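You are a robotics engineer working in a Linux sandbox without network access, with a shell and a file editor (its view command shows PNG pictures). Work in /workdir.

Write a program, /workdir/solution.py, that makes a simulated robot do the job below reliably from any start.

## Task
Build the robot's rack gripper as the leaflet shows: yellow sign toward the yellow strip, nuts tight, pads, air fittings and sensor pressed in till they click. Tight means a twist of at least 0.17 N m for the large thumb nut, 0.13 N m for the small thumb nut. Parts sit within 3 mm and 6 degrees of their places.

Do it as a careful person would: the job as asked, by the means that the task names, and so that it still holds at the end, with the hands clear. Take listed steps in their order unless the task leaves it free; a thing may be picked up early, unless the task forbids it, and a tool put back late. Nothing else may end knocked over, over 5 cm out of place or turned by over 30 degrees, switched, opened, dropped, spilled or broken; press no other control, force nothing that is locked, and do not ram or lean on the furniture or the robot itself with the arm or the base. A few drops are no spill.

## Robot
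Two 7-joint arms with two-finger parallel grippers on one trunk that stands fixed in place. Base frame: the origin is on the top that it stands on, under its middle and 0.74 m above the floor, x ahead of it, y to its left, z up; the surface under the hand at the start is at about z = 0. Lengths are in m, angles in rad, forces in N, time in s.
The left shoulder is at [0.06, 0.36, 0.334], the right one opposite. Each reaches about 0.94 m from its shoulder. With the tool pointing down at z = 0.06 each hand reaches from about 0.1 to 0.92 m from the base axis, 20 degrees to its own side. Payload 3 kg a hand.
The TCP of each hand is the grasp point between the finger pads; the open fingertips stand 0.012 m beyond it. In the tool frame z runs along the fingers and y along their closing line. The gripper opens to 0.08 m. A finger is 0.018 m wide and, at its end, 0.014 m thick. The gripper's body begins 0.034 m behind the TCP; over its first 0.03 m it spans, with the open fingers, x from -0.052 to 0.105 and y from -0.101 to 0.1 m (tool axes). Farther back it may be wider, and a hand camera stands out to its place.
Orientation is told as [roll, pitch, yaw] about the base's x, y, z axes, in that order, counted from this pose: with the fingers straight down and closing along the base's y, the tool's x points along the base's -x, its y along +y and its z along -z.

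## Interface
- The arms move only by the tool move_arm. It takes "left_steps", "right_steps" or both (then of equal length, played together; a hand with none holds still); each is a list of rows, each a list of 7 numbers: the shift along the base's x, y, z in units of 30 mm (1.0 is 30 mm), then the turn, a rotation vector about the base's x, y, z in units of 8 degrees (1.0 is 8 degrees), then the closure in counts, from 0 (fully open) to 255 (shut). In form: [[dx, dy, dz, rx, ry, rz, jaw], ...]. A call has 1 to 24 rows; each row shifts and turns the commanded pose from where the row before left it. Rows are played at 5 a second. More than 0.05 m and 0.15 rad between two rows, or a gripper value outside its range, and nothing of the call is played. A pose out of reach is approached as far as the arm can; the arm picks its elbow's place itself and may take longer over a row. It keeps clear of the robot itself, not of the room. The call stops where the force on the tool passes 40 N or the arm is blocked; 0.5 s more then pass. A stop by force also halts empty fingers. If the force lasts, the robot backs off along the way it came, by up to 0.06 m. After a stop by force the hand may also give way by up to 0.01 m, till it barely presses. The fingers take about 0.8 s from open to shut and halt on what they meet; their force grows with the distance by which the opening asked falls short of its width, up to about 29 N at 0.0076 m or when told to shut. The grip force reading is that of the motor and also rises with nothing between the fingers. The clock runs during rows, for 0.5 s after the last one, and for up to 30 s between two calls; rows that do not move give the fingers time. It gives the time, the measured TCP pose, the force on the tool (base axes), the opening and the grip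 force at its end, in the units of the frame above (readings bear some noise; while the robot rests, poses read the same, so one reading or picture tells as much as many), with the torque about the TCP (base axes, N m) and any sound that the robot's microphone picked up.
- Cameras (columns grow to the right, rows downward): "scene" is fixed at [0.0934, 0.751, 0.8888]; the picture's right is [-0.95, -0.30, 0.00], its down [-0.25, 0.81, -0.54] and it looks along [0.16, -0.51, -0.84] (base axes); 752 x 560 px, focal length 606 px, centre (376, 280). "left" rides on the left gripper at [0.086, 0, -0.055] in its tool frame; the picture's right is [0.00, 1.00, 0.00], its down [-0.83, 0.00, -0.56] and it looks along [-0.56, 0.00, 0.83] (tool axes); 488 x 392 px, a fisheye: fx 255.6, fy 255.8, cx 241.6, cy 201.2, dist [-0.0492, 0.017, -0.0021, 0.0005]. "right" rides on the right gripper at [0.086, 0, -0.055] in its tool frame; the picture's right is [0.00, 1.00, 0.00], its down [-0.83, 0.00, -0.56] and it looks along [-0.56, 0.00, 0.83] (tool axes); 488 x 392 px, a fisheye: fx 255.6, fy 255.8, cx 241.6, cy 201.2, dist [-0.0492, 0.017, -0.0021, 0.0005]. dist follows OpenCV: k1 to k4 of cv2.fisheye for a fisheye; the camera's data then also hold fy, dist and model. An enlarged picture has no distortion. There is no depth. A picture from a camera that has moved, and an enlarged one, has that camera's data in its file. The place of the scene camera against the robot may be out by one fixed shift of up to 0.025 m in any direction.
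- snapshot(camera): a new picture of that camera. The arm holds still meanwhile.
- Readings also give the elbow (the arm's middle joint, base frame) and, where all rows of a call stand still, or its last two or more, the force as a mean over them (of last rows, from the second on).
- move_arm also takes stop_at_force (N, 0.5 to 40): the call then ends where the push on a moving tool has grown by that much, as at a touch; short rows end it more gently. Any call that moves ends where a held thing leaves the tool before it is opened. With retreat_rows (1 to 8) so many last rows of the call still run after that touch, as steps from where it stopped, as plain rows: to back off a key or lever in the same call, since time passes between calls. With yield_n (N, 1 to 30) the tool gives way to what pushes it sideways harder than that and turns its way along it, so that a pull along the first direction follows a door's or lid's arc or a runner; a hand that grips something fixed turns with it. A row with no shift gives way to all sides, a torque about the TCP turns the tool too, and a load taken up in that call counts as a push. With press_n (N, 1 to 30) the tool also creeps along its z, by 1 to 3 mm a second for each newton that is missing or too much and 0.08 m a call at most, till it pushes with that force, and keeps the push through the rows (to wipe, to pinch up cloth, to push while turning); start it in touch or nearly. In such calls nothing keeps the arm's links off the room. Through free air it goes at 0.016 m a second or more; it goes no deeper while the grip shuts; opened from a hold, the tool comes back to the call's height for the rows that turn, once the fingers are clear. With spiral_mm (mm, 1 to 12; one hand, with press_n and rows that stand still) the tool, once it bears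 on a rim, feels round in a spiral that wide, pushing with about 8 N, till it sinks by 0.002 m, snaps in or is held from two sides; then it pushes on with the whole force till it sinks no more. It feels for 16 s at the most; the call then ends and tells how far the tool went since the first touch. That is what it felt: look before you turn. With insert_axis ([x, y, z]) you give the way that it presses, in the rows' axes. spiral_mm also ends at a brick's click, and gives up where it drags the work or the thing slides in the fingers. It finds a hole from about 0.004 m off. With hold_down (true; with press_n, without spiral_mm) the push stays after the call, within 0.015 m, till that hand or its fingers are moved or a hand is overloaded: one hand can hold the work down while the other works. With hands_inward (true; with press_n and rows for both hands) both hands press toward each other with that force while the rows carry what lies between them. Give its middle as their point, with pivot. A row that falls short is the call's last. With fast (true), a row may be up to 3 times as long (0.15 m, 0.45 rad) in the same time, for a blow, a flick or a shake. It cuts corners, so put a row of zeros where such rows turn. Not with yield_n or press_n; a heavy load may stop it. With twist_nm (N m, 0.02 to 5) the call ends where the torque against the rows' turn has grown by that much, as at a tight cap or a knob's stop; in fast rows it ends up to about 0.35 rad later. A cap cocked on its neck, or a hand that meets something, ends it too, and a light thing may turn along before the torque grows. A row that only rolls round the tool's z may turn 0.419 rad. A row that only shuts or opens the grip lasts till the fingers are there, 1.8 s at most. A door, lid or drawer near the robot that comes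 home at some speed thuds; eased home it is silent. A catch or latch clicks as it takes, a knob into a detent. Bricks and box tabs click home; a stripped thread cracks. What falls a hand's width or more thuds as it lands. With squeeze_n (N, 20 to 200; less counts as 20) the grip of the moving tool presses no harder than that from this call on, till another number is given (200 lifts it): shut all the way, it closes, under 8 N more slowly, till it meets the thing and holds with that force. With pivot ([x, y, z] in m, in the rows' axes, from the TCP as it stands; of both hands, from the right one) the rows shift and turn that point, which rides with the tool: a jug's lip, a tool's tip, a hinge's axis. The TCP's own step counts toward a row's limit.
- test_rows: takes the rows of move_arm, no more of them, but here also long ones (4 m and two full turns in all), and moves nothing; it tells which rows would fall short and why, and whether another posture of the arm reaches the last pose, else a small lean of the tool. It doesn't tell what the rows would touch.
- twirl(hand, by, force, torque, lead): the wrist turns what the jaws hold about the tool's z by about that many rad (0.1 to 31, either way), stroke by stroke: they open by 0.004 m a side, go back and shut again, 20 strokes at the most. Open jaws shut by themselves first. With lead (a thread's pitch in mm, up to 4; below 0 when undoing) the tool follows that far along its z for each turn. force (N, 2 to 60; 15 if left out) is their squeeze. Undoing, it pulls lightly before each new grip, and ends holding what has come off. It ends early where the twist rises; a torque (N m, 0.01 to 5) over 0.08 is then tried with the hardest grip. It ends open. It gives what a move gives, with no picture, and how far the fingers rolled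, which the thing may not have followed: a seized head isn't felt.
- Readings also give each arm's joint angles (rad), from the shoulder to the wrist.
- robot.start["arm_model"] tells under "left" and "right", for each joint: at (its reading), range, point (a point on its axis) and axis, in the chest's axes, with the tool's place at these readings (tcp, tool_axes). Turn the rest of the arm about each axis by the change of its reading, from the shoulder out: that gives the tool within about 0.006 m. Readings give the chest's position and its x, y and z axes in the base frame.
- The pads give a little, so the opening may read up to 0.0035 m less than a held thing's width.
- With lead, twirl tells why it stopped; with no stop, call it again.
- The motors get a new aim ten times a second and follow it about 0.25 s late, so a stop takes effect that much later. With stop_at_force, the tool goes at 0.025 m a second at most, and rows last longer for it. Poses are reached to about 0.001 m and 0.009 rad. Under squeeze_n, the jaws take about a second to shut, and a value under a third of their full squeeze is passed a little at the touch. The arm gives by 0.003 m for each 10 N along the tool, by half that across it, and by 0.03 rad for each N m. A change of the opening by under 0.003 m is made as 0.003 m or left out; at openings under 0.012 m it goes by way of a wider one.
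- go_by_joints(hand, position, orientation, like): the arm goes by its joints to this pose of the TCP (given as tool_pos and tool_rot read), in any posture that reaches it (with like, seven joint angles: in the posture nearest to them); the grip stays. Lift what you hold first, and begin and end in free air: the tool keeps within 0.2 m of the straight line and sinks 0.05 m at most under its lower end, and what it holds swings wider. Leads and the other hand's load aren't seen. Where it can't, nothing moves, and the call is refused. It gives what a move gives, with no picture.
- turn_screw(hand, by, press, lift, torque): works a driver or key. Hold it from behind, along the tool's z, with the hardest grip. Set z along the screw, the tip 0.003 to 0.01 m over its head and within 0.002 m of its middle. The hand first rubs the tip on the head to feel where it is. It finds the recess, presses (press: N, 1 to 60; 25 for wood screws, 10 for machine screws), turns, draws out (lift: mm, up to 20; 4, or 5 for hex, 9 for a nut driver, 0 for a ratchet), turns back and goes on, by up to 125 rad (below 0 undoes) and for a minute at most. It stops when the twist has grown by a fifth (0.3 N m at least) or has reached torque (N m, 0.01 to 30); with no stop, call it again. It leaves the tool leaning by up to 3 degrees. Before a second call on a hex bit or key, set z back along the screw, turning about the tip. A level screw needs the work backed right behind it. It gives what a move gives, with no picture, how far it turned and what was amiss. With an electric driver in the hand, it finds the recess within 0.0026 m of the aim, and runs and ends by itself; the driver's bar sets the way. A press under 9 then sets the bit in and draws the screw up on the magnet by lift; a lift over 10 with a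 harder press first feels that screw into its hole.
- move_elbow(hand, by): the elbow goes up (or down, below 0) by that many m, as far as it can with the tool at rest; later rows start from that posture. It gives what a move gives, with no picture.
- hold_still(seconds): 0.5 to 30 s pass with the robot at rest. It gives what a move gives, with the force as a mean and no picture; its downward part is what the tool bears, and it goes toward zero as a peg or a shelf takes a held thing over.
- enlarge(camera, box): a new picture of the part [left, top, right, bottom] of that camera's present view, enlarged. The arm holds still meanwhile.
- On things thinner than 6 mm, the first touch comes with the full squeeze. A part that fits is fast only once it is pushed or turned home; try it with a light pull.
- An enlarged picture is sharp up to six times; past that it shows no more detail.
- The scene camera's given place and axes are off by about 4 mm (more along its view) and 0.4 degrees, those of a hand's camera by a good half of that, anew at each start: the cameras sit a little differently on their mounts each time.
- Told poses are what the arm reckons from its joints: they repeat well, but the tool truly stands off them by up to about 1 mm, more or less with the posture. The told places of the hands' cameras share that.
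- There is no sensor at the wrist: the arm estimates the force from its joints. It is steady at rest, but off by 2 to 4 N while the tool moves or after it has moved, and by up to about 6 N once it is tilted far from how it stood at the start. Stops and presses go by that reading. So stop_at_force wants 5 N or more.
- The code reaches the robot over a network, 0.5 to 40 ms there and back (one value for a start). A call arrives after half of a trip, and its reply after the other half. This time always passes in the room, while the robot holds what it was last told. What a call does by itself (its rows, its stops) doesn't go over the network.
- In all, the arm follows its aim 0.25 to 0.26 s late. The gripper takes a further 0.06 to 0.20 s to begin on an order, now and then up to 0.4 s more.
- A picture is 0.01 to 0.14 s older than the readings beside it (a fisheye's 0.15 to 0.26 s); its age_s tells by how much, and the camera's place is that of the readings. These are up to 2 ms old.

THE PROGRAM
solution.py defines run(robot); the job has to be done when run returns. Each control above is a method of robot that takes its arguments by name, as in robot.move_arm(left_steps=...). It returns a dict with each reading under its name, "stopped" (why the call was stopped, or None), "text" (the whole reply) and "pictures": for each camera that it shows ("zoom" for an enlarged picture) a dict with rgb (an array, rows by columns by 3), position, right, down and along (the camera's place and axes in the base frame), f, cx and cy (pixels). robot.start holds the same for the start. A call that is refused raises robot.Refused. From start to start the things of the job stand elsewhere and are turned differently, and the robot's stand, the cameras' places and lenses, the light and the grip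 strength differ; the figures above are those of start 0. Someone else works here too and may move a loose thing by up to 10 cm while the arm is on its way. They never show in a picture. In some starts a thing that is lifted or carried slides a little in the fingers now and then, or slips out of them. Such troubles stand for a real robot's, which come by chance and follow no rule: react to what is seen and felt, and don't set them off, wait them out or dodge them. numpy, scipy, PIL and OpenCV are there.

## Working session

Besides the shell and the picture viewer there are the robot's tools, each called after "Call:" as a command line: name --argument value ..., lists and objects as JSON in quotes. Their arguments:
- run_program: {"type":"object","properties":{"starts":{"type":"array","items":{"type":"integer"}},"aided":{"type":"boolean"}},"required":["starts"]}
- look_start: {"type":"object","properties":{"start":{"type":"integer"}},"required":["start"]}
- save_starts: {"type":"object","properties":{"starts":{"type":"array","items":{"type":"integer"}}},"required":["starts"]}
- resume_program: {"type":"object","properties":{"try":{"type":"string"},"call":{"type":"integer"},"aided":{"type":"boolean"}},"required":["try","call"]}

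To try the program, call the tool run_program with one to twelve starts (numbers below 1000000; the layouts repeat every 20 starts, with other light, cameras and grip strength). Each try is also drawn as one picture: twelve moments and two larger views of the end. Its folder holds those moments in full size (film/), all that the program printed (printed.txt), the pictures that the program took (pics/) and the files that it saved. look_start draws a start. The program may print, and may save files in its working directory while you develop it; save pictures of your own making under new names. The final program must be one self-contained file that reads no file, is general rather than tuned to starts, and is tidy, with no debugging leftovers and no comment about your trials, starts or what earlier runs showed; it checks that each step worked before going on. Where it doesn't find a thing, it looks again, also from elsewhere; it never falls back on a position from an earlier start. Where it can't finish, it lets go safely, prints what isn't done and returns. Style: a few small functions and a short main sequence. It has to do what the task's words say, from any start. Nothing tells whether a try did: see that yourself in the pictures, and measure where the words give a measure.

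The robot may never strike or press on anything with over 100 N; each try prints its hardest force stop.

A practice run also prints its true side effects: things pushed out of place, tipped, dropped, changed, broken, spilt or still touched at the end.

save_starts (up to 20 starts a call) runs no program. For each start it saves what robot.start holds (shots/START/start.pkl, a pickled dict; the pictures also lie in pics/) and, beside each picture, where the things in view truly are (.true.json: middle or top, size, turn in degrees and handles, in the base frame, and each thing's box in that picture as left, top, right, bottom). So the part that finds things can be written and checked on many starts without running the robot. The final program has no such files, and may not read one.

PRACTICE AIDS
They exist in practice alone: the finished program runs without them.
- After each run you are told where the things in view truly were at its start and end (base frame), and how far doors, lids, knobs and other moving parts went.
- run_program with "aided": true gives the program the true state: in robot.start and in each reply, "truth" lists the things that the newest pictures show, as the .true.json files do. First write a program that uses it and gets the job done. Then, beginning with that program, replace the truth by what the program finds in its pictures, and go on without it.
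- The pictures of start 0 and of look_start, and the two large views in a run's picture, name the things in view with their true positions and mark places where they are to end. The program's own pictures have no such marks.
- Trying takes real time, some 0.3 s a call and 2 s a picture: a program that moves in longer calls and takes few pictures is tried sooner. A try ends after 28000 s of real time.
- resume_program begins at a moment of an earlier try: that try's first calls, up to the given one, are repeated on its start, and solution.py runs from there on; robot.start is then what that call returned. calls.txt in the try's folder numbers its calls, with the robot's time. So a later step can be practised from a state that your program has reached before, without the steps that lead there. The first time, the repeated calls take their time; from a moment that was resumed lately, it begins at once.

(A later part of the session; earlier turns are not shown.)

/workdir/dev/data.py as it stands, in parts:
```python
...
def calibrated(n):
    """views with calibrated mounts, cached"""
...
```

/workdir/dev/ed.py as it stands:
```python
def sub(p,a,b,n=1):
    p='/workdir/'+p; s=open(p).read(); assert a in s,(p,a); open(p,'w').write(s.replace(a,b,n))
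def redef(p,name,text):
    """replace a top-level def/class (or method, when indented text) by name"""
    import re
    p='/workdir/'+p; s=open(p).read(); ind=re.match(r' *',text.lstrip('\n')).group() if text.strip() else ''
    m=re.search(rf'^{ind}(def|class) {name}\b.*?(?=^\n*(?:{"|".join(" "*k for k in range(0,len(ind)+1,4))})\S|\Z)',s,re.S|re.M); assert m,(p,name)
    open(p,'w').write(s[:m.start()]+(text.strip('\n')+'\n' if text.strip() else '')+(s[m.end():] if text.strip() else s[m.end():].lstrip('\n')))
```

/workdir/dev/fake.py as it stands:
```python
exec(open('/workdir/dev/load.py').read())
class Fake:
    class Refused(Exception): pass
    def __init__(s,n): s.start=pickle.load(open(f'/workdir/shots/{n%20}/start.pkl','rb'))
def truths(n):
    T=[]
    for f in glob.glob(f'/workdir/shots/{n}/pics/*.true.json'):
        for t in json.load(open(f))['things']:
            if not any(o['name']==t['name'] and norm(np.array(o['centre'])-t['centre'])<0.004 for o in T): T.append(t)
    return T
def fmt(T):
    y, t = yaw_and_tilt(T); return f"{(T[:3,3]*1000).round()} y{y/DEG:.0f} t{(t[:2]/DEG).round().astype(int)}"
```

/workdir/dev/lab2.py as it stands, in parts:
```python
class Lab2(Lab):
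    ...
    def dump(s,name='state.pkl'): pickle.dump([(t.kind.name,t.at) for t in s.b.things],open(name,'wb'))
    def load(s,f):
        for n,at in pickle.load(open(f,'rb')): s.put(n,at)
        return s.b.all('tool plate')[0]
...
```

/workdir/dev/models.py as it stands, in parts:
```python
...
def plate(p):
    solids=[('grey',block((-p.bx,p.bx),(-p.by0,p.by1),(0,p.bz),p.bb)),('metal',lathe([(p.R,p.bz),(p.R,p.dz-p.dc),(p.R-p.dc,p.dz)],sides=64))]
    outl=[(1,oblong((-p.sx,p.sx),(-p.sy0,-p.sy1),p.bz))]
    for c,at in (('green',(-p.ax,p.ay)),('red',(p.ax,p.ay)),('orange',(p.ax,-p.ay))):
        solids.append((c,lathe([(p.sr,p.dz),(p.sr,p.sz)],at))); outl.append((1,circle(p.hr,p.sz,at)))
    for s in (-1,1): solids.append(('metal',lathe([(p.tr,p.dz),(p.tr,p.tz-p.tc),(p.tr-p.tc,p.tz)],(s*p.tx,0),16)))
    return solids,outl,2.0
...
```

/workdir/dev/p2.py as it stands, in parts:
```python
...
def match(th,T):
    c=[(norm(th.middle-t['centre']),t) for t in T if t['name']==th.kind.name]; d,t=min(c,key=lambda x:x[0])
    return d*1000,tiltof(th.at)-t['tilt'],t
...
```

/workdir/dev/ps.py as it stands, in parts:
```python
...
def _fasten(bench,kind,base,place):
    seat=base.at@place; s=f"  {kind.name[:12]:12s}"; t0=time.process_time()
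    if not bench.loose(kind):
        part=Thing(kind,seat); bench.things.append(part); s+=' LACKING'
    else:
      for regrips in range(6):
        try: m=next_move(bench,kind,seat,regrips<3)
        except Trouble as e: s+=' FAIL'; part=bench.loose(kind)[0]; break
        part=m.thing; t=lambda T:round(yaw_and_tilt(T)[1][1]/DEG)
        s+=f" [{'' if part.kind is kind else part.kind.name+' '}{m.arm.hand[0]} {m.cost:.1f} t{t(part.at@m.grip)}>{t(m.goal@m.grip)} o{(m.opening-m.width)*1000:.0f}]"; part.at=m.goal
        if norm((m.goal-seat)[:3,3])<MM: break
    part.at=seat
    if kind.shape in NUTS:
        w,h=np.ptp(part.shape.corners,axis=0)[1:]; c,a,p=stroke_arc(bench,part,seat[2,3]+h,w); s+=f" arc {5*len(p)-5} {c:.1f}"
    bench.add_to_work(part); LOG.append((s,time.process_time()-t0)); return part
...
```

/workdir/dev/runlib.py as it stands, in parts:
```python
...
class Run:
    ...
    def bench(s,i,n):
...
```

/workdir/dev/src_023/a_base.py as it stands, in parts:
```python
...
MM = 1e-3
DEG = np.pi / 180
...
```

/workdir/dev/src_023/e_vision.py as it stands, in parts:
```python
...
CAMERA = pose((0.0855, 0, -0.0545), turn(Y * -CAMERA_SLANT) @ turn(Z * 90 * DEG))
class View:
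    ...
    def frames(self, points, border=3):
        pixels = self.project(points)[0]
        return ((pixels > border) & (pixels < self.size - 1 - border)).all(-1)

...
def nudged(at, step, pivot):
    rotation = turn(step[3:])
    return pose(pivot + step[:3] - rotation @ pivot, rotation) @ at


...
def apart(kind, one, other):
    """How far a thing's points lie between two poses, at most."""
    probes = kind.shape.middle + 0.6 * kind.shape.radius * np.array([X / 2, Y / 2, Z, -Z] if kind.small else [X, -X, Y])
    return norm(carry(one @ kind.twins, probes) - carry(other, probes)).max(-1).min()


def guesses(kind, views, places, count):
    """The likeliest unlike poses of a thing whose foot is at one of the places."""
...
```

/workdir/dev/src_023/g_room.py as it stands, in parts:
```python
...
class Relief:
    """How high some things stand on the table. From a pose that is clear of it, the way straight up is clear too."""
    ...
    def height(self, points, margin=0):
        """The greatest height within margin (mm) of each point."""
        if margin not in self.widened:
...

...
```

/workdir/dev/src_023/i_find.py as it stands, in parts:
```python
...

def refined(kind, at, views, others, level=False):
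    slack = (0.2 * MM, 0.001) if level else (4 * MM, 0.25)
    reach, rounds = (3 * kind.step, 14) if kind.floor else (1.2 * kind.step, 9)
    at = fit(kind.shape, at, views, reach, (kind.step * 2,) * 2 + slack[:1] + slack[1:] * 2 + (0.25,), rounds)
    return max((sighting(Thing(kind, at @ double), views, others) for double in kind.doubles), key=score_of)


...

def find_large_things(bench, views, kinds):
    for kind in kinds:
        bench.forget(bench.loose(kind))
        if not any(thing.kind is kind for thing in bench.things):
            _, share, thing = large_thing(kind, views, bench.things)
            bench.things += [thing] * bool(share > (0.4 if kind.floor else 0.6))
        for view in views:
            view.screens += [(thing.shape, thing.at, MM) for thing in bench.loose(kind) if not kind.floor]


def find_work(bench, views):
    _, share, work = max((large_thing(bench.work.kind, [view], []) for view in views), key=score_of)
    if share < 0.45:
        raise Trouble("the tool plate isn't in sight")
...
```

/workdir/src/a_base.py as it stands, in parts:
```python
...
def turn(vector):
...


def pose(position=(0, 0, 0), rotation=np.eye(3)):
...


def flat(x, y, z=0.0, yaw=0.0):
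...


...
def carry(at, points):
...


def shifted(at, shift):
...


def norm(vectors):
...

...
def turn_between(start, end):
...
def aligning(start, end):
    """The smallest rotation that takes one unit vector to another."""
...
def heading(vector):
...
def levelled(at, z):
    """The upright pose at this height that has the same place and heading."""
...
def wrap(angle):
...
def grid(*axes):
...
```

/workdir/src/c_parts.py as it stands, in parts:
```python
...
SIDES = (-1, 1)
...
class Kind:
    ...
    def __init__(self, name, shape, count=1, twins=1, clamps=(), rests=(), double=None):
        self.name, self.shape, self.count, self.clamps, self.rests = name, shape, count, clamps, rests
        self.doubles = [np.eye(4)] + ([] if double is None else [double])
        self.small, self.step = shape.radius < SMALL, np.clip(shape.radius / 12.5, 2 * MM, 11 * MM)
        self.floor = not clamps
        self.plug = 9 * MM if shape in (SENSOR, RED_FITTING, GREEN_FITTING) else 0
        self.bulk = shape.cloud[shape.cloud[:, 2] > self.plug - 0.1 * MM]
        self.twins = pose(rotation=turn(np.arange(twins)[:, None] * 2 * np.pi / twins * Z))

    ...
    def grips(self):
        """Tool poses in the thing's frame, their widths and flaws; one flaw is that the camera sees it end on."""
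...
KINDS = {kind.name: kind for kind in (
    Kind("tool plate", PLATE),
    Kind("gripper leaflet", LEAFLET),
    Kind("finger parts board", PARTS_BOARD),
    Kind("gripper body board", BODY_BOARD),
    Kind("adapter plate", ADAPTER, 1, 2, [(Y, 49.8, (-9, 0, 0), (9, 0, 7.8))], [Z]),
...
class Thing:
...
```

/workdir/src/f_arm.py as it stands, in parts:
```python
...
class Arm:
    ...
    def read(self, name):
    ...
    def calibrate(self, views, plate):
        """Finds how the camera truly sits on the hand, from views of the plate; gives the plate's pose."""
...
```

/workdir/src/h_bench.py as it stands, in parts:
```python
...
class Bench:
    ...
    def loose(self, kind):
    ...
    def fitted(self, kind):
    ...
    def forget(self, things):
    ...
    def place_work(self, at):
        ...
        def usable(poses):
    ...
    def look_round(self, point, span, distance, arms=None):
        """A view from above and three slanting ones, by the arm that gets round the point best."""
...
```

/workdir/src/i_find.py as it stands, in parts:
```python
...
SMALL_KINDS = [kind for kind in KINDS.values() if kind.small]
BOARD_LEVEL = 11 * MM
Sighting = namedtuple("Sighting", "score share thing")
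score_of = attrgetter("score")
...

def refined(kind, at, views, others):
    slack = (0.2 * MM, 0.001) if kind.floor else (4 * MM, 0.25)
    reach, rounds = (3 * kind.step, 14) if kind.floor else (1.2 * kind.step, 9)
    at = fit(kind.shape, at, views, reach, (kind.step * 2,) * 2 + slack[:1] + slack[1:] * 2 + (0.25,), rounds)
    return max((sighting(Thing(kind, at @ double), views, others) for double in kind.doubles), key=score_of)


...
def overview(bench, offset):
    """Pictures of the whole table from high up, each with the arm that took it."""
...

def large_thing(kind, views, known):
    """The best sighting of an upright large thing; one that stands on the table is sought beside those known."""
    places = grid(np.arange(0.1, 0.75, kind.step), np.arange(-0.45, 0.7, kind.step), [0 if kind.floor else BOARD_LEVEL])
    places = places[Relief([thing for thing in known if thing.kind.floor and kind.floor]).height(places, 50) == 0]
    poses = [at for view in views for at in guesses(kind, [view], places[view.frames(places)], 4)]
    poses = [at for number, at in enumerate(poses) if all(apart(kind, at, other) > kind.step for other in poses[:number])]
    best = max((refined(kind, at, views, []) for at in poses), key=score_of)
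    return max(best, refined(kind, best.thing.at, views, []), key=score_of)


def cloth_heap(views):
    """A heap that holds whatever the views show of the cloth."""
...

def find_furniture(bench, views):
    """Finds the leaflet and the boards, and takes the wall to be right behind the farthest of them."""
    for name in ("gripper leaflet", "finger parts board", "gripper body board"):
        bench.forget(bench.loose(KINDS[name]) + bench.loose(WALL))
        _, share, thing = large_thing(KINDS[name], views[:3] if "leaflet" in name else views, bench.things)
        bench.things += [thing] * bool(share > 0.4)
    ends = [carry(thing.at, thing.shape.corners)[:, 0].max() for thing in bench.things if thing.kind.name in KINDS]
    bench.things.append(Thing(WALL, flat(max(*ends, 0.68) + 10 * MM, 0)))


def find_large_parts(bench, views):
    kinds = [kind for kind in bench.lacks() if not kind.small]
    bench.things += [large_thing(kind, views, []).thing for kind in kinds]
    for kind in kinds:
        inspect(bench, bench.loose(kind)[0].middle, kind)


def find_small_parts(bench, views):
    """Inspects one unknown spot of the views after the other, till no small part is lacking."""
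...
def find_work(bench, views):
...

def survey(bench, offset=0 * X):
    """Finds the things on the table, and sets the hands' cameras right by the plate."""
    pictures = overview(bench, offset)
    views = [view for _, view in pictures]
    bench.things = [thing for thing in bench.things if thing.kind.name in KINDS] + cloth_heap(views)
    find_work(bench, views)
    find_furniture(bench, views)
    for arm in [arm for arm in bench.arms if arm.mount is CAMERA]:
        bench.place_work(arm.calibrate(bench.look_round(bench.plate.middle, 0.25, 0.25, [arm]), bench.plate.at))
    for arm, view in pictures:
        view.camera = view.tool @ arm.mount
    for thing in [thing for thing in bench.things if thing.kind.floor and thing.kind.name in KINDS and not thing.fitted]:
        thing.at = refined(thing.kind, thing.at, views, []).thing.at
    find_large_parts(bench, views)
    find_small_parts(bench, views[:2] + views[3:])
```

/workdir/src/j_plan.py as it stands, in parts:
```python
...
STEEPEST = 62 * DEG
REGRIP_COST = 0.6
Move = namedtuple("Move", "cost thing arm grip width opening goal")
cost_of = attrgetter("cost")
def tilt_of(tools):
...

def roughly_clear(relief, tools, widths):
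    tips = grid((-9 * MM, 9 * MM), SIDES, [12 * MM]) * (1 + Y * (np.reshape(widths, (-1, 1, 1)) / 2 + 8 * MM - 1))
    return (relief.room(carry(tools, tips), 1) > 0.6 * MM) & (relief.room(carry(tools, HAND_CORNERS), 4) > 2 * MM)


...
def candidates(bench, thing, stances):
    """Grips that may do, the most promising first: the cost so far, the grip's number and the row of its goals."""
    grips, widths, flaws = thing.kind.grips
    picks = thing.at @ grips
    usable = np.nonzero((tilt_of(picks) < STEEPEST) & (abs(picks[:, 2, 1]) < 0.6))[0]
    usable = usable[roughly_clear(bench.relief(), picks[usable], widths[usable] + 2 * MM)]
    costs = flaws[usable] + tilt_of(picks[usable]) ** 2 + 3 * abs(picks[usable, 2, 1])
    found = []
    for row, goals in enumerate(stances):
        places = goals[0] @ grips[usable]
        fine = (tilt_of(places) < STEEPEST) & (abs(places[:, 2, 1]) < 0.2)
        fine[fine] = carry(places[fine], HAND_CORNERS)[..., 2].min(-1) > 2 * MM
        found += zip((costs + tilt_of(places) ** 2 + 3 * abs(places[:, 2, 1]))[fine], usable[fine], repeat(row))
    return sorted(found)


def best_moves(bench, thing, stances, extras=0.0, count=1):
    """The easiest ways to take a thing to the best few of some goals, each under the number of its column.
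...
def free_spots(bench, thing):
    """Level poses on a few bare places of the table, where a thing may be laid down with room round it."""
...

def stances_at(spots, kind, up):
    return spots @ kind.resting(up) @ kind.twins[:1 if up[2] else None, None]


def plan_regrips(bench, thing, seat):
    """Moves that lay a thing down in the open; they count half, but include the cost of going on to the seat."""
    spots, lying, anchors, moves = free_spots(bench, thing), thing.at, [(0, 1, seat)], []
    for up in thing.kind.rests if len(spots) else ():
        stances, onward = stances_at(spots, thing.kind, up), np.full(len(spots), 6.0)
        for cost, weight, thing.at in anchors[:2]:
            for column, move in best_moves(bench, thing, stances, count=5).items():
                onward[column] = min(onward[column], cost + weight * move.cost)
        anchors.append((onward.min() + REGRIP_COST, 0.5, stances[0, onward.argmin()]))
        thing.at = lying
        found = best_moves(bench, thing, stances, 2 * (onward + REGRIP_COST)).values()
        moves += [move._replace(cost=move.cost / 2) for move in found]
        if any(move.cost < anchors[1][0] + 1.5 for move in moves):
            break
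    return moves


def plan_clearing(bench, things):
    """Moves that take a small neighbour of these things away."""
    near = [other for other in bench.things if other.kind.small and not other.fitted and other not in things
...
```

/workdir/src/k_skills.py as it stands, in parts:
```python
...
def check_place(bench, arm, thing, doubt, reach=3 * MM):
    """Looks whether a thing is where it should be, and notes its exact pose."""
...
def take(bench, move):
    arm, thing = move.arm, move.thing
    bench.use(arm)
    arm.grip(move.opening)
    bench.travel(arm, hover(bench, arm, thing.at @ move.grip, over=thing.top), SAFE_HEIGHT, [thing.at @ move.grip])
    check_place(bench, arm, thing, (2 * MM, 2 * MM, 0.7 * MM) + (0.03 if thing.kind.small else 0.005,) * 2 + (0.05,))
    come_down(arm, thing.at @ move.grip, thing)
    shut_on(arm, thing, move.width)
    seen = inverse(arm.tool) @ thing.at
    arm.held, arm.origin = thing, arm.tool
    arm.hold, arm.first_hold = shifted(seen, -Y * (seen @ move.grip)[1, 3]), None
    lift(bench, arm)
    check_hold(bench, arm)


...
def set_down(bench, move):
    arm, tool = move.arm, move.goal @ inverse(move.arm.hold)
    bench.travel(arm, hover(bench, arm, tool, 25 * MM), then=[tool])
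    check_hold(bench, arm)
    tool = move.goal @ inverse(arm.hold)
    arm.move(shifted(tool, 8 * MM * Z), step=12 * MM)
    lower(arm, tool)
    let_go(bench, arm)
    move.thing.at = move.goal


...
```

```bash
cd /workdir; export OPENBLAS_NUM_THREADS=1; cat > /tmp/e.py <<'E'
exec(open('/workdir/dev/ed.py').read())
sub('src/i_find.py','''BOARD_LEVEL = 11 * MM
''','''LARGE_KINDS = [KINDS[name] for name in ("adapter plate", "gripper body", "gripper leaflet", "finger parts board",
                                        "gripper body board")]
LEVELS = (11 * MM, 0.0, 18 * MM)
''')
sub('src/i_find.py','''def refined(kind, at, views, others):
    slack = (0.2 * MM, 0.001) if kind.floor else (4 * MM, 0.25)
''','''def refined(kind, at, views, others, level=False):
    slack = (0.2 * MM, 0.001) if level else (4 * MM, 0.25)
''')
redef('src/i_find.py','large_thing','''
def large_thing(kind, views, known):
    """The best sighting of an upright large thing; one that stands on the table is sought beside those known."""
    levels = [0.0] if kind.floor else LEVELS
    places = grid(np.arange(0.1, 0.75, kind.step), np.arange(-0.45, 0.7, kind.step), levels[:1])
    places = places[Relief([thing for thing in known if thing.kind.floor and kind.floor]).height(places, 50) == 0]
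    poses = [at for view in views for at in guesses(kind, [view], places[view.frames(places)], 4)]
    poses = [at for number, at in enumerate(poses) if all(apart(kind, at, other) > kind.step for other in poses[:number])]
    best = max((refined(kind, at, views, [], True) for at in poses), key=score_of)
    return max(best, *(refined(kind, levelled(best.thing.at, z), views, [], True) for z in levels), key=score_of)
''')
redef('src/i_find.py','find_large_parts','')
redef('src/i_find.py','find_furniture','''
def find_large_things(bench, views, kinds):
    """Finds the loose things of these kinds anew, and takes the wall to be right behind the farthest thing."""
    for kind in kinds:
        bench.forget(bench.loose(kind) + bench.loose(WALL))
        if not bench.fitted(kind):
            _, share, thing = large_thing(kind, views, bench.things)
            bench.things += [thing] * bool(share > (0.4 if kind.floor else 0.6))
        for view in views:
            view.screens += [(thing.shape, thing.at, MM) for thing in bench.loose(kind) if not kind.floor]
    ends = [carry(thing.at, thing.shape.corners)[:, 0].max() for thing in bench.things if thing.kind.name in KINDS]
    bench.things.append(Thing(WALL, flat(max(*ends, 0.68) + 10 * MM, 0)))
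''')
redef('src/i_find.py','survey','''
def survey(bench, offset=0 * X):
    """Finds the things on the table, and sets the hands' cameras right by the plate."""
    pictures = overview(bench, offset)
    views = [view for _, view in pictures]
    bench.things = [thing for thing in bench.things if thing.kind.name in KINDS] + cloth_heap(views)
    find_work(bench, views)
    find_large_things(bench, views[:3], [KINDS["gripper leaflet"]])
    for arm in [arm for arm in bench.arms if arm.mount is CAMERA]:
        bench.place_work(arm.calibrate(bench.look_round(bench.plate.middle, 0.25, 0.25, [arm]), bench.plate.at))
    for arm, view in pictures:
        view.camera = view.tool @ arm.mount
    find_large_things(bench, views, LARGE_KINDS)
    find_small_parts(bench, views[:2] + views[3:])
''')
sub('src/k_skills.py','''    check_place(bench, arm, thing, (2 * MM, 2 * MM, 0.7 * MM) + (0.03 if thing.kind.small else 0.005,) * 2 + (0.05,))
''','''    check_place(bench, arm, thing, (2 * MM, 2 * MM, 0.7 * MM if thing.kind.small else 2 * MM, 0.03, 0.03, 0.05),
                3 * MM if thing.kind.small else 6 * MM)
''')
# planner: leaning set-downs
sub('src/j_plan.py','''    for row, goals in enumerate(stances):
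        places = goals[0] @ grips[usable]
''','''    for row, goals in enumerate(stances):
        places, leaning = goals[0] @ grips[usable], norm(turn_between(goals[0], toppled(thing.kind, goals[0]))) > 0.1
''')
sub('src/j_plan.py','''        found += zip((costs + tilt_of(places) ** 2 + 3 * abs(places[:, 2, 1]))[fine], usable[fine], repeat(row))''',
'''        found += zip((costs + 0.9 * leaning + tilt_of(places) ** 2 + 3 * abs(places[:, 2, 1]))[fine], usable[fine], repeat(row))''')
sub('src/j_plan.py','''def roughly_clear(''','''def toppled(kind, at):
    """The stance that a thing falls into when it is let go in a pose near one."""
    ups = (at[:3, :3] @ kind.twins[:, :3, :3] @ np.transpose(kind.rests)).swapaxes(1, 2).reshape(-1, 3)
    corners = carry(at, kind.bulk)
    spin = Rotation.from_matrix(aligning(ups[ups[:, 2].argmax()], Z)).as_rotvec()
    return nudged(at, np.append(0 * spin, spin), corners[corners[:, 2].argmin()])


def roughly_clear(''')
redef('src/j_plan.py','stances_at','''
def stances_at(spots, kind, up, leans=()):
    """Rows of poses at the spots with an axis up, or leaning from that so little that the thing will fall into it."""
    return np.array([spots @ kind.resting(up, spin) @ twin for spin in [0 * X, *leans]
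                     for twin in kind.twins[:1 if up[2] and not spin.any() else None]])
''')
redef('src/j_plan.py','plan_regrips','''
def plan_regrips(bench, thing, seat):
    """Moves that lay a thing down in the open; they count half, but include the cost of going on to the seat."""
    kind, lying, anchors, moves = thing.kind, thing.at, [(0, 1, seat)], []
    spots, toll = free_spots(bench, thing), 0.6 if kind.small else 1.3
    for up in kind.rests if len(spots) else ():
        onward = np.full(len(spots), 6.0)
        for cost, weight, thing.at in anchors:
            for column, move in best_moves(bench, thing, stances_at(spots, kind, up), count=5).items():
                onward[column] = min(onward[column], cost + weight * move.cost)
        if up[2]:
            anchors += [(onward.min() + toll, 0.5, spots[onward.argmin()] @ kind.resting(up, spin)) for spin in kind.leans]
        thing.at = lying
        found = best_moves(bench, thing, stances_at(spots, kind, up, kind.leans), 2 * (onward + toll)).values()
        moves += [move._replace(cost=move.cost / 2) for move in found]
        if any(move.cost < anchors[-1][0] + 1.8 for move in moves):
            break
    return moves
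''')
sub('src/j_plan.py','REGRIP_COST = 0.6\n','')
redef('src/c_parts.py','resting','''
    def resting(self, up, spin=0 * X):
        """The pose with this axis upward and then turned, the middle over the origin and the lowest corner level with it."""
        at = pose(rotation=turn(spin) @ aligning(up, Z))
        return shifted(at, -np.append(carry(at, self.shape.middle)[:2], carry(at, self.bulk)[:, 2].min()))
''')
sub('src/c_parts.py','''        self.floor = not clamps
''','''        self.floor = not clamps
        self.leans = [side * 20 * DEG * axis for axis in (X, Y)[:len(rests) // 2] for side in SIDES]
''')
sub('src/k_skills.py','    move.thing.at = move.goal\n','    move.thing.at = toppled(move.thing.kind, move.goal)\n')
sub('dev/ps.py','part.at=m.goal','s+="*"*bool(abs(toppled(part.kind,m.goal)-m.goal).max()>.1); part.at=toppled(part.kind,m.goal)')
E
python3 /tmp/e.py; cat > dev/mkb2.py <<'E'
_n=__name__; __name__='x'; exec(open('/workdir/dev/p2.py').read()); __name__=_n
for n in map(int,sys.argv[1:]):
    L,T,M=calibrated(n); b=Bench(Fake(n)); t0=time.time(); V=[l['view'] for l in L[:4]]
    b.things+=cloth_heap(V); b.place_work(M['plateright']); find_large_things(b,V,LARGE_KINDS); s=f'{n}'
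    for th in b.things:
        if th.kind.name in KINDS and not th.fitted:
            d,dt,t=match(th,T); s+=f" {th.kind.name[-8:-3]} {d:.1f}/{wrap(heading(th.at[:,0])-t['yaw']*DEG)/DEG:.0f}"
    print(s,f'{time.time()-t0:.0f}s',flush=True)
    old=[x for x in pickle.load(open(f'/workdir/dev/b{n}.pkl','rb')) if x[0] in KINDS and KINDS[x[0]].small]
    for t in T:
        k=KINDS.get(t['name'])
        if k and k.small and not any(x[0]==k.name and norm(carry(x[1],k.shape.middle)-t['centre'])<.008 for x in old) and t['tilt']<5:
            old.append((k.name,flat(*t['centre'][:2],t['foot_top_z'][0],t['yaw']*DEG),None))
    pickle.dump([(t.kind.name,t.at,t.shape.recipe if t.kind.name=='cloth' else None) for t in b.things]+old,open(f'/workdir/dev/b{n}.pkl','wb'))
E
seq 0 19 | xargs -P2 -I{} python3 dev/mkb2.py {} | sort -n
```

```text
0 er pl 1.0/0 per b 0.8/0  leaf 1.6/1 ts bo 0.4/0 dy bo 1.1/0 20s
1 er pl 8.0/-0 per b 0.6/1  leaf 1.5/0 ts bo 0.4/-0 dy bo 1.6/-0 14s
2 er pl 8.8/-180 per b 1.2/-0  leaf 1.1/0 ts bo 1.1/0 dy bo 0.6/0 14s
3 er pl 1.2/-180 per b 1.0/0  leaf 2.1/-0 ts bo 1.8/-0 dy bo 1.2/0 16s
4 er pl 0.6/180 per b 2.0/-0  leaf 1.5/-0 ts bo 0.5/0 dy bo 0.5/1 14s
5 er pl 0.4/0 per b 1.4/0  leaf 0.7/0 ts bo 0.8/-0 dy bo 1.0/1 15s
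6 er pl 1.3/0 per b 1.8/-0  leaf 1.4/0 ts bo 1.0/0 dy bo 1.8/0 14s
7 er pl 1.8/0 per b 2.3/0  leaf 2.4/0 ts bo 1.8/-0 dy bo 1.9/0 15s
8 er pl 8.5/-180 per b 1.0/0  leaf 2.1/-0 ts bo 1.2/0 dy bo 1.7/0 17s
9 er pl 1.1/0 per b 0.8/-0  leaf 1.6/0 ts bo 0.6/0 dy bo 1.3/0 18s
10 er pl 1.3/-0 per b 1.2/1  leaf 1.0/-0 ts bo 1.0/0 dy bo 0.8/-0 13s
11 er pl 1.3/180 per b 1.2/0  leaf 1.5/-0 ts bo 0.6/-0 dy bo 2.9/-0 16s
12 er pl 0.6/-179 per b 0.5/-0  leaf 1.2/0 ts bo 0.4/0 dy bo 2.5/1 17s
13 er pl 1.1/180 per b 1.2/-0  leaf 0.9/-0 ts bo 0.8/-0 dy bo 1.7/-1 17s
14 er pl 0.3/-180 per b 1.3/0  leaf 1.4/0 ts bo 0.3/-0 dy bo 2.5/0 14s
15 er pl 1.3/180 per b 1.4/-0  leaf 0.8/0 ts bo 1.2/0 dy bo 1.5/-0 14s
16 er pl 8.5/-0 per b 1.5/0  leaf 1.5/0 ts bo 0.9/-0 dy bo 1.5/0 13s
17 er pl 21.5/-180 per b 1.2/0  leaf 0.5/-0 ts bo 1.5/0 dy bo 1.4/0 18s
18 er pl 0.4/-180 per b 0.8/-0  leaf 1.8/0 ts bo 1.6/-0 dy bo 1.6/-0 13s
19 er pl 1.6/180 per b 1.7/0  leaf 0.8/-0 ts bo 0.7/0 dy bo 1.9/-0 16s
```

```bash
cd /workdir; export OPENBLAS_NUM_THREADS=1; sed -i "s/if s.count('\[')!=1 or float(re.search(r'\\\\d\\\\.\\\\d',s)\[0\])>1.2 or t>8/if 'FAIL' in s or s.count('[')>1+('air' in s) or 'LACK' not in s and float(re.findall(r' (\\\\d+\\\\.\\\\d) t',s)[-1])>1.3+('air' in s) or t>10/" dev/ps.py; tail -1 dev/ps.py; seq 0 19 | timeout 570 xargs -P2 -I{} sh -c 'python3 dev/ps.py {} > /tmp/ps{}.txt 2>&1'; cat /tmp/ps?.txt /tmp/ps??.txt
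```

```text
        if 'FAIL' in s or s.count('[')>1+('air' in s) or 'LACK' not in s and float(re.findall(r' (\d+\.\d) t',s)[-1])>1.3+('air' in s) or t>10: print(s.split(' arc')[0],f'{t:.0f}s',flush=True)
0 cpu 28 arcs ['85 0.8', '40 1.5', '100 0.8', '100 0.8']
  red air fitt [r 2.9 t0>5 o16] [r 2.5 t0>0 o16] [r 2.5 t0>0 o16] [r 2.7 t45>-45 o16]* 5s
  green air fi [r 2.7 t-2>5 o16] [r 2.7 t0>0 o16] [r 2.7 t0>0 o16] [r 2.8 t45>-45 o16]* 4s
  finger pad   [r 2.5 t39>-30 o10]* [r 0.0 t0>0 o16] 2s
  finger pad   [r 2.3 t38>-30 o16]* [r 0.0 t0>0 o16] 1s
1 cpu 37 arcs ['85 0.7', '40 1.5', '100 0.6', '100 0.7']
  red air fitt [r 3.0 t-2>0 o10] [r 2.4 t0>0 o16] [r 2.4 t0>0 o16] [r 2.6 t45>-45 o16]* 6s
  green air fi [r 2.6 t-2>5 o16] [r 2.6 t0>0 o16] [r 2.6 t0>0 o16] [r 2.8 t45>-45 o16]* 4s
  gripper body [r 3.0 t-20>-20 o16] 6s
  large thumb  [r 2.8 t39>-30 o16]* [r 1.6 t40>-30 o16]* [r 0.2 t0>0 o16] 13s
  finger pad   [r 2.6 t41>-30 o10]* [r 0.0 t0>0 o16] 3s
  finger pad   [r 2.3 t0>0 o16] [r 2.0 t40>-30 o16]* [r 0.0 t0>0 o16] 2s
2 cpu 41 arcs ['85 0.7', '40 1.5', '100 0.6', '100 0.6']
  red air fitt [r 2.8 t2>0 o16] [r 2.4 t0>0 o16] [r 2.4 t0>0 o16] [r 2.7 t45>-45 o16]* 4s
  green air fi [r 2.7 t-9>-5 o16] [r 2.6 t0>0 o16] [r 2.5 t0>0 o16] [r 2.8 t45>-45 o16]* 3s
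  adapter plat [l 1.8 t-15>-15 o16] 1s
  gripper body [l 2.2 t0>0 o16] 11s
  gripper fing [r 1.8 t-1>0 o16] [r 1.5 t50>-40 o16] [r 0.0 t0>0 o16] 4s
  finger pad   [r 2.4 t0>0 o16] [r 2.0 t40>-30 o16]* [r 0.0 t0>0 o16] 8s
  finger pad   [r 3.3 t4>-20 o16] [r 2.0 t40>-30 o16]* [r 0.0 t0>0 o16] 1s
3 cpu 45 arcs ['85 0.7', '45 1.4', '100 0.8', '100 0.8']
  red air fitt [r 3.3 t0>0 o10] [r 2.6 t0>0 o16] [r 2.6 t0>0 o16] [r 2.9 t45>-45 o16]* 7s
  green air fi [r 2.6 t0>0 o16] [r 2.5 t0>0 o16] [r 2.5 t0>0 o16] [r 2.7 t45>-45 o16]* 5s
  gripper body [l 2.5 t25>25 o16] [r 0.5 t0>0 o16] 12s
  gripper fing [r 1.8 t-4>-40 o10]* [r 0.0 t0>0 o16] 1s
  finger pad   [r 2.2 t40>-30 o16]* [r 0.0 t0>0 o16] 4s
  finger pad   [r 3.5 t40>-30 o16]* [r 2.0 t40>-30 o16]* [r 0.0 t0>0 o16] 2s
4 cpu 50 arcs ['85 0.9', '40 1.6', '100 0.6', '100 0.6']
  red air fitt [finger pad r 3.6 t-1>0 o16] FAIL 8s
  green air fi [r 3.0 t-1>5 o16] [r 3.0 t0>0 o16] [r 3.0 t0>0 o16] [r 3.1 t50>-40 o10]* 8s
  gripper body [l 1.4 t15>15 o16] 4s
  finger pad   [r 2.0 t40>-30 o16]* [r 0.0 t0>0 o16] 4s
  finger pad   FAIL 9s
5 cpu 42 arcs ['85 0.8', '40 1.5', '100 0.6', '100 0.6']
  red air fitt [gripper finger r 3.6 t0>0 o16] [finger pad r 3.8 t5>5 o16] FAIL 13s
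  green air fi [r 2.8 t0>0 o16] [r 2.7 t0>0 o16] [r 2.7 t0>0 o16] [r 2.8 t45>-45 o16]* 4s
  gripper body [r 2.3 t-20>-20 o16] 5s
  small thumb  [l 1.6 t35>-25 o16] [r 0.2 t0>0 o16] 3s
  finger pad   [r 2.0 t40>-30 o16]* [r 0.0 t0>0 o16] 3s
  finger pad   [l 3.6 t40>-30 o16]* [r 2.3 t40>-30 o16]* [r 0.0 t0>0 o16] 3s
6 cpu 48 arcs ['85 0.8', '40 1.5', '100 0.6', '100 0.8']
  red air fitt [r 3.6 t-21>-5 o10] [r 2.5 t0>0 o16] [r 2.5 t0>0 o16] [r 2.7 t45>-45 o16]* 4s
  green air fi [r 2.8 t18>-5 o16] [r 2.6 t0>0 o16] [r 2.6 t0>0 o16] [r 2.8 t45>-45 o16]* 4s
  adapter plat [l 1.4 t0>0 o16] 1s
  gripper body [l 2.6 t20>20 o16] [r 0.4 t0>0 o16] 12s
  large thumb  [r 2.0 t0>0 o16] [r 1.7 t40>-30 o16]* [r 0.2 t0>0 o16] 10s
  finger pad   [r 3.5 t-1>25 o10] [r 2.0 t40>-30 o16]* [r 0.0 t0>0 o16] 7s
  finger pad   [r 3.7 t-25>45 o16]* [r 2.0 t40>-30 o16]* [r 0.1 t0>0 o16] 1s
7 cpu 35 arcs ['85 0.9', '40 1.5', '100 0.6', '100 0.8']
  red air fitt [r 3.0 t1>0 o10] [r 2.5 t0>0 o16] [r 2.5 t0>0 o16] [r 2.7 t45>-45 o16]* 4s
  green air fi [r 2.6 t1>0 o16] [r 2.6 t0>0 o16] [r 2.6 t0>0 o16] [l 2.8 t45>-45 o16]* 3s
  gripper fing [r 1.7 t30>-40 o16]* [r 0.0 t0>0 o16] 2s
  finger pad   [l 2.6 t41>-30 o16]* [r 0.2 t0>0 o16] 7s
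  finger pad   [r 2.3 t0>0 o16] [r 2.0 t40>-30 o16]* [r 0.0 t0>0 o16] 1s
8 cpu 42 arcs ['85 0.7', '40 1.5', '95 0.9', '105 0.7']
  red air fitt [r 3.4 t-10>5 o10] [r 2.6 t0>0 o16] [r 2.6 t0>0 o16] [r 2.7 t45>-45 o16]* 6s
  green air fi [r 3.1 t-1>-5 o10] [r 2.5 t0>0 o16] [r 2.5 t0>0 o16] [r 2.7 t45>-45 o16]* 4s
  gripper body [r 1.7 t-20>-20 o16] 3s
  finger pad   FAIL 13s
  finger pad   FAIL 4s
9 cpu 45 arcs ['85 0.8', '45 1.4', '100 0.6', '95 0.9']
  red air fitt [r 2.9 t-4>0 o16] [r 2.6 t0>0 o16] [r 2.6 t0>0 o16] [r 2.7 t45>-45 o16]* 5s
  green air fi [r 2.6 t-1>5 o16] [r 2.6 t0>0 o16] [r 2.6 t0>0 o16] [r 2.8 t45>-45 o16]* 5s
  gripper body [l 1.9 t-30>-30 o16] 7s
  finger pad   [r 2.3 t40>-30 o16]* [r 0.0 t0>0 o16] 6s
  finger pad   [r 2.3 t-1>0 o16] [r 2.0 t40>-30 o16]* [r 0.0 t0>0 o16] 2s
10 cpu 40 arcs ['85 0.7', '40 2.1', '100 0.6', '100 0.7']
  red air fitt [r 4.5 t6>-10 o10] [r 2.7 t0>0 o16] [r 2.7 t0>0 o16] [r 3.0 t45>-45 o16]* 4s
  green air fi [r 3.0 t-2>5 o16] [l 2.7 t0>0 o16] [l 2.4 t0>0 o16] [l 2.6 t45>-45 o16]* 4s
  adapter plat [l 1.9 t5>5 o16] 2s
  gripper body [l 2.6 t-20>-20 o16] [r 0.4 t0>0 o16] 15s
  small thumb  [r 1.8 t40>-30 o10]* [r 0.0 t5>5 o16] 3s
  finger pad   [l 2.3 t39>-30 o16]* [r 0.2 t0>0 o16] 3s
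  finger pad   FAIL 3s
11 cpu 32 arcs ['85 0.7', '40 1.5', '100 0.6', '100 0.6']
  red air fitt [r 3.4 t1>0 o10] [r 2.7 t0>0 o16] [r 2.7 t0>0 o16] [r 2.9 t45>-45 o16]* 5s
  green air fi [r 2.6 t1>-5 o16] [r 2.6 t0>0 o16] [r 2.6 t0>0 o16] [r 2.8 t45>-45 o16]* 3s
  gripper body [r 2.7 t0>0 o16] 4s
  large thumb  [r 2.1 t0>0 o16] [r 1.6 t40>-30 o16]* [r 0.2 t0>0 o16] 8s
  finger pad   [r 2.4 t35>-35 o10]* [r 0.0 t0>0 o16] 4s
  finger pad   [r 2.4 t1>0 o16] [r 2.0 t40>-30 o16]* [r 0.0 t0>0 o16] 2s
12 cpu 31 arcs ['85 0.7', '45 1.4', '105 0.6', '100 0.8']
  green air fi [r 3.7 t0>0 o16] [r 3.3 t0>0 o16] [r 3.3 t0>0 o16] [r 3.5 t50>-40 o10]* 8s
  gripper body [l 2.1 t-15>-15 o16] 5s
  finger pad   [r 2.6 t40>-30 o16]* [r 0.1 t0>0 o16] 5s
  finger pad   [r 2.6 t-8>10 o16] [r 2.0 t40>-30 o16]* [r 0.0 t0>0 o16] 3s
13 cpu 39 arcs ['80 0.9', '40 1.5', '100 0.6', '100 0.6']
  red air fitt [l 2.9 t1>0 o16] [l 2.9 t0>0 o16] [l 2.9 t0>0 o16] [r 2.9 t45>-45 o16]* 5s
  green air fi [r 2.7 t-9>5 o16] [r 2.7 t0>0 o16] [r 2.7 t0>0 o16] [r 2.8 t45>-45 o16]* 4s
  adapter plat [l 1.6 t5>5 o10] 1s
  finger pad   [r 2.1 t38>-30 o16]* [r 0.0 t0>0 o16] 4s
  finger pad   [r 2.5 t0>0 o16] [r 2.0 t40>-30 o16]* [r 0.0 t0>0 o16] 3s
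14 cpu 29 arcs ['80 0.8', '40 1.5', '100 0.6', '95 0.7']
  red air fitt [l 3.6 t26>5 o10] [l 2.3 t0>0 o16] [l 2.3 t0>0 o16] [l 2.6 t45>-45 o16]* 5s
  green air fi [l 2.9 t-4>-5 o10] [l 2.5 t0>0 o16] [l 2.5 t0>0 o16] [l 2.7 t45>-45 o16]* 5s
  gripper body [r 2.1 t25>25 o16] 5s
  finger pad   [r 2.5 t34>-55 o16] 3s
15 cpu 49 arcs ['85 0.7', '40 1.7', '95 0.9', '100 0.8']
  red air fitt [r 3.7 t-21>5 o16] [r 3.0 t0>0 o16] [r 3.0 t0>0 o16] [r 3.2 t45>-45 o16]* 7s
  green air fi [r 2.4 t-2>0 o16] [r 2.4 t0>0 o16] [r 2.4 t0>0 o16] [r 2.6 t45>-45 o16]* 5s
  gripper body [r 2.1 t15>15 o16] 5s
  finger pad   [r 2.8 t39>-30 o10]* [r 0.0 t0>0 o16] 9s
  finger pad   [r 3.1 t-4>15 o16] [r 2.0 t40>-30 o16]* [r 0.0 t0>0 o16] 3s
16 cpu 40 arcs ['80 0.8', '35 1.7', '100 0.6', '100 0.6']
  red air fitt [l 3.2 t-15>-5 o10] [l 2.4 t0>0 o16] [l 2.4 t0>0 o16] [l 2.6 t45>-45 o16]* 6s
  green air fi [r 4.1 t-1>0 o10] [r 2.6 t0>0 o16] [r 2.6 t0>0 o16] [r 2.8 t45>-45 o16]* 4s
  adapter plat [l 1.5 t0>0 o16] 0s
  gripper body [l 2.4 t25>25 o16] [r 0.4 t0>0 o16] 13s
  finger pad   [r 2.4 t1>0 o16] [r 2.0 t40>-30 o16]* [r 0.0 t-5>-5 o16] 6s
  finger pad   [r 2.4 t2>0 o16] [r 2.0 t40>-30 o16]* [r 0.0 t0>0 o16] 1s
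17 cpu 57 arcs ['80 0.9', '40 1.5', '100 0.6', '100 0.8']
  red air fitt [r 2.9 t-1>-5 o16] [r 2.5 t0>0 o16] [r 2.5 t0>0 o16] [r 2.7 t45>-45 o16]* 7s
  green air fi [r 2.7 t1>-5 o16] [r 2.6 t0>0 o16] [r 2.6 t0>0 o16] [r 2.8 t45>-45 o16]* 6s
  adapter plat FAIL 2s
  gripper body [l 2.6 t-30>-30 o16] [r 0.4 t0>0 o16] 12s
  large thumb  [r 2.0 t-1>0 o10] [r 1.6 t40>-30 o16]* [r 0.1 t0>0 o16] 11s
  large thumb  [r 2.1 t0>0 o16] [r 1.6 t40>-30 o16]* [r 0.2 t0>0 o16] 7s
  gripper fing [r 1.4 t6>-30 o16]* [r 0.0 t0>0 o16] 1s
  finger pad   [l 4.5 t50>-20 o10]* [r 2.3 t40>-30 o16]* [r 0.0 t0>0 o16] 3s
18 cpu 32 arcs ['85 0.7', '45 1.4', '95 0.7', '100 0.8']
  red air fitt [r 3.6 t-3>-5 o10] [r 2.4 t0>0 o16] [r 2.4 t0>0 o16] [r 2.6 t45>-45 o16]* 7s
  green air fi [r 2.6 t0>0 o16] [r 2.5 t0>0 o16] [r 2.5 t0>0 o16] [r 2.7 t45>-45 o16]* 3s
  gripper body [r 2.2 t-30>-30 o16] 3s
  finger pad   [r 3.3 t1>-20 o10] [r 2.0 t40>-30 o16]* [r 0.0 t0>0 o16] 3s
19 cpu 36 arcs ['80 0.8', '40 1.5', '100 0.7', '100 0.6']
  red air fitt [r 3.6 t-3>0 o10] [r 2.6 t0>0 o16] [r 2.5 t0>0 o16] [r 2.6 t45>-45 o16]* 4s
  green air fi [r 2.7 t4>5 o10] [r 2.5 t0>0 o16] [r 2.5 t0>0 o16] [r 2.7 t45>-45 o16]* 4s
  gripper body [r 1.4 t-20>-20 o16] 2s
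  small thumb  [l 2.5 t-5>-5 o16] [r 1.8 t40>-30 o16]* [r 0.0 t0>0 o16] 11s
  finger pad   [r 2.1 t42>-30 o16]* [r 0.0 t0>0 o16] 3s
  finger pad   [r 2.3 t0>0 o16] [r 2.0 t40>-30 o16]* [r 0.0 t0>0 o16] 2s
```

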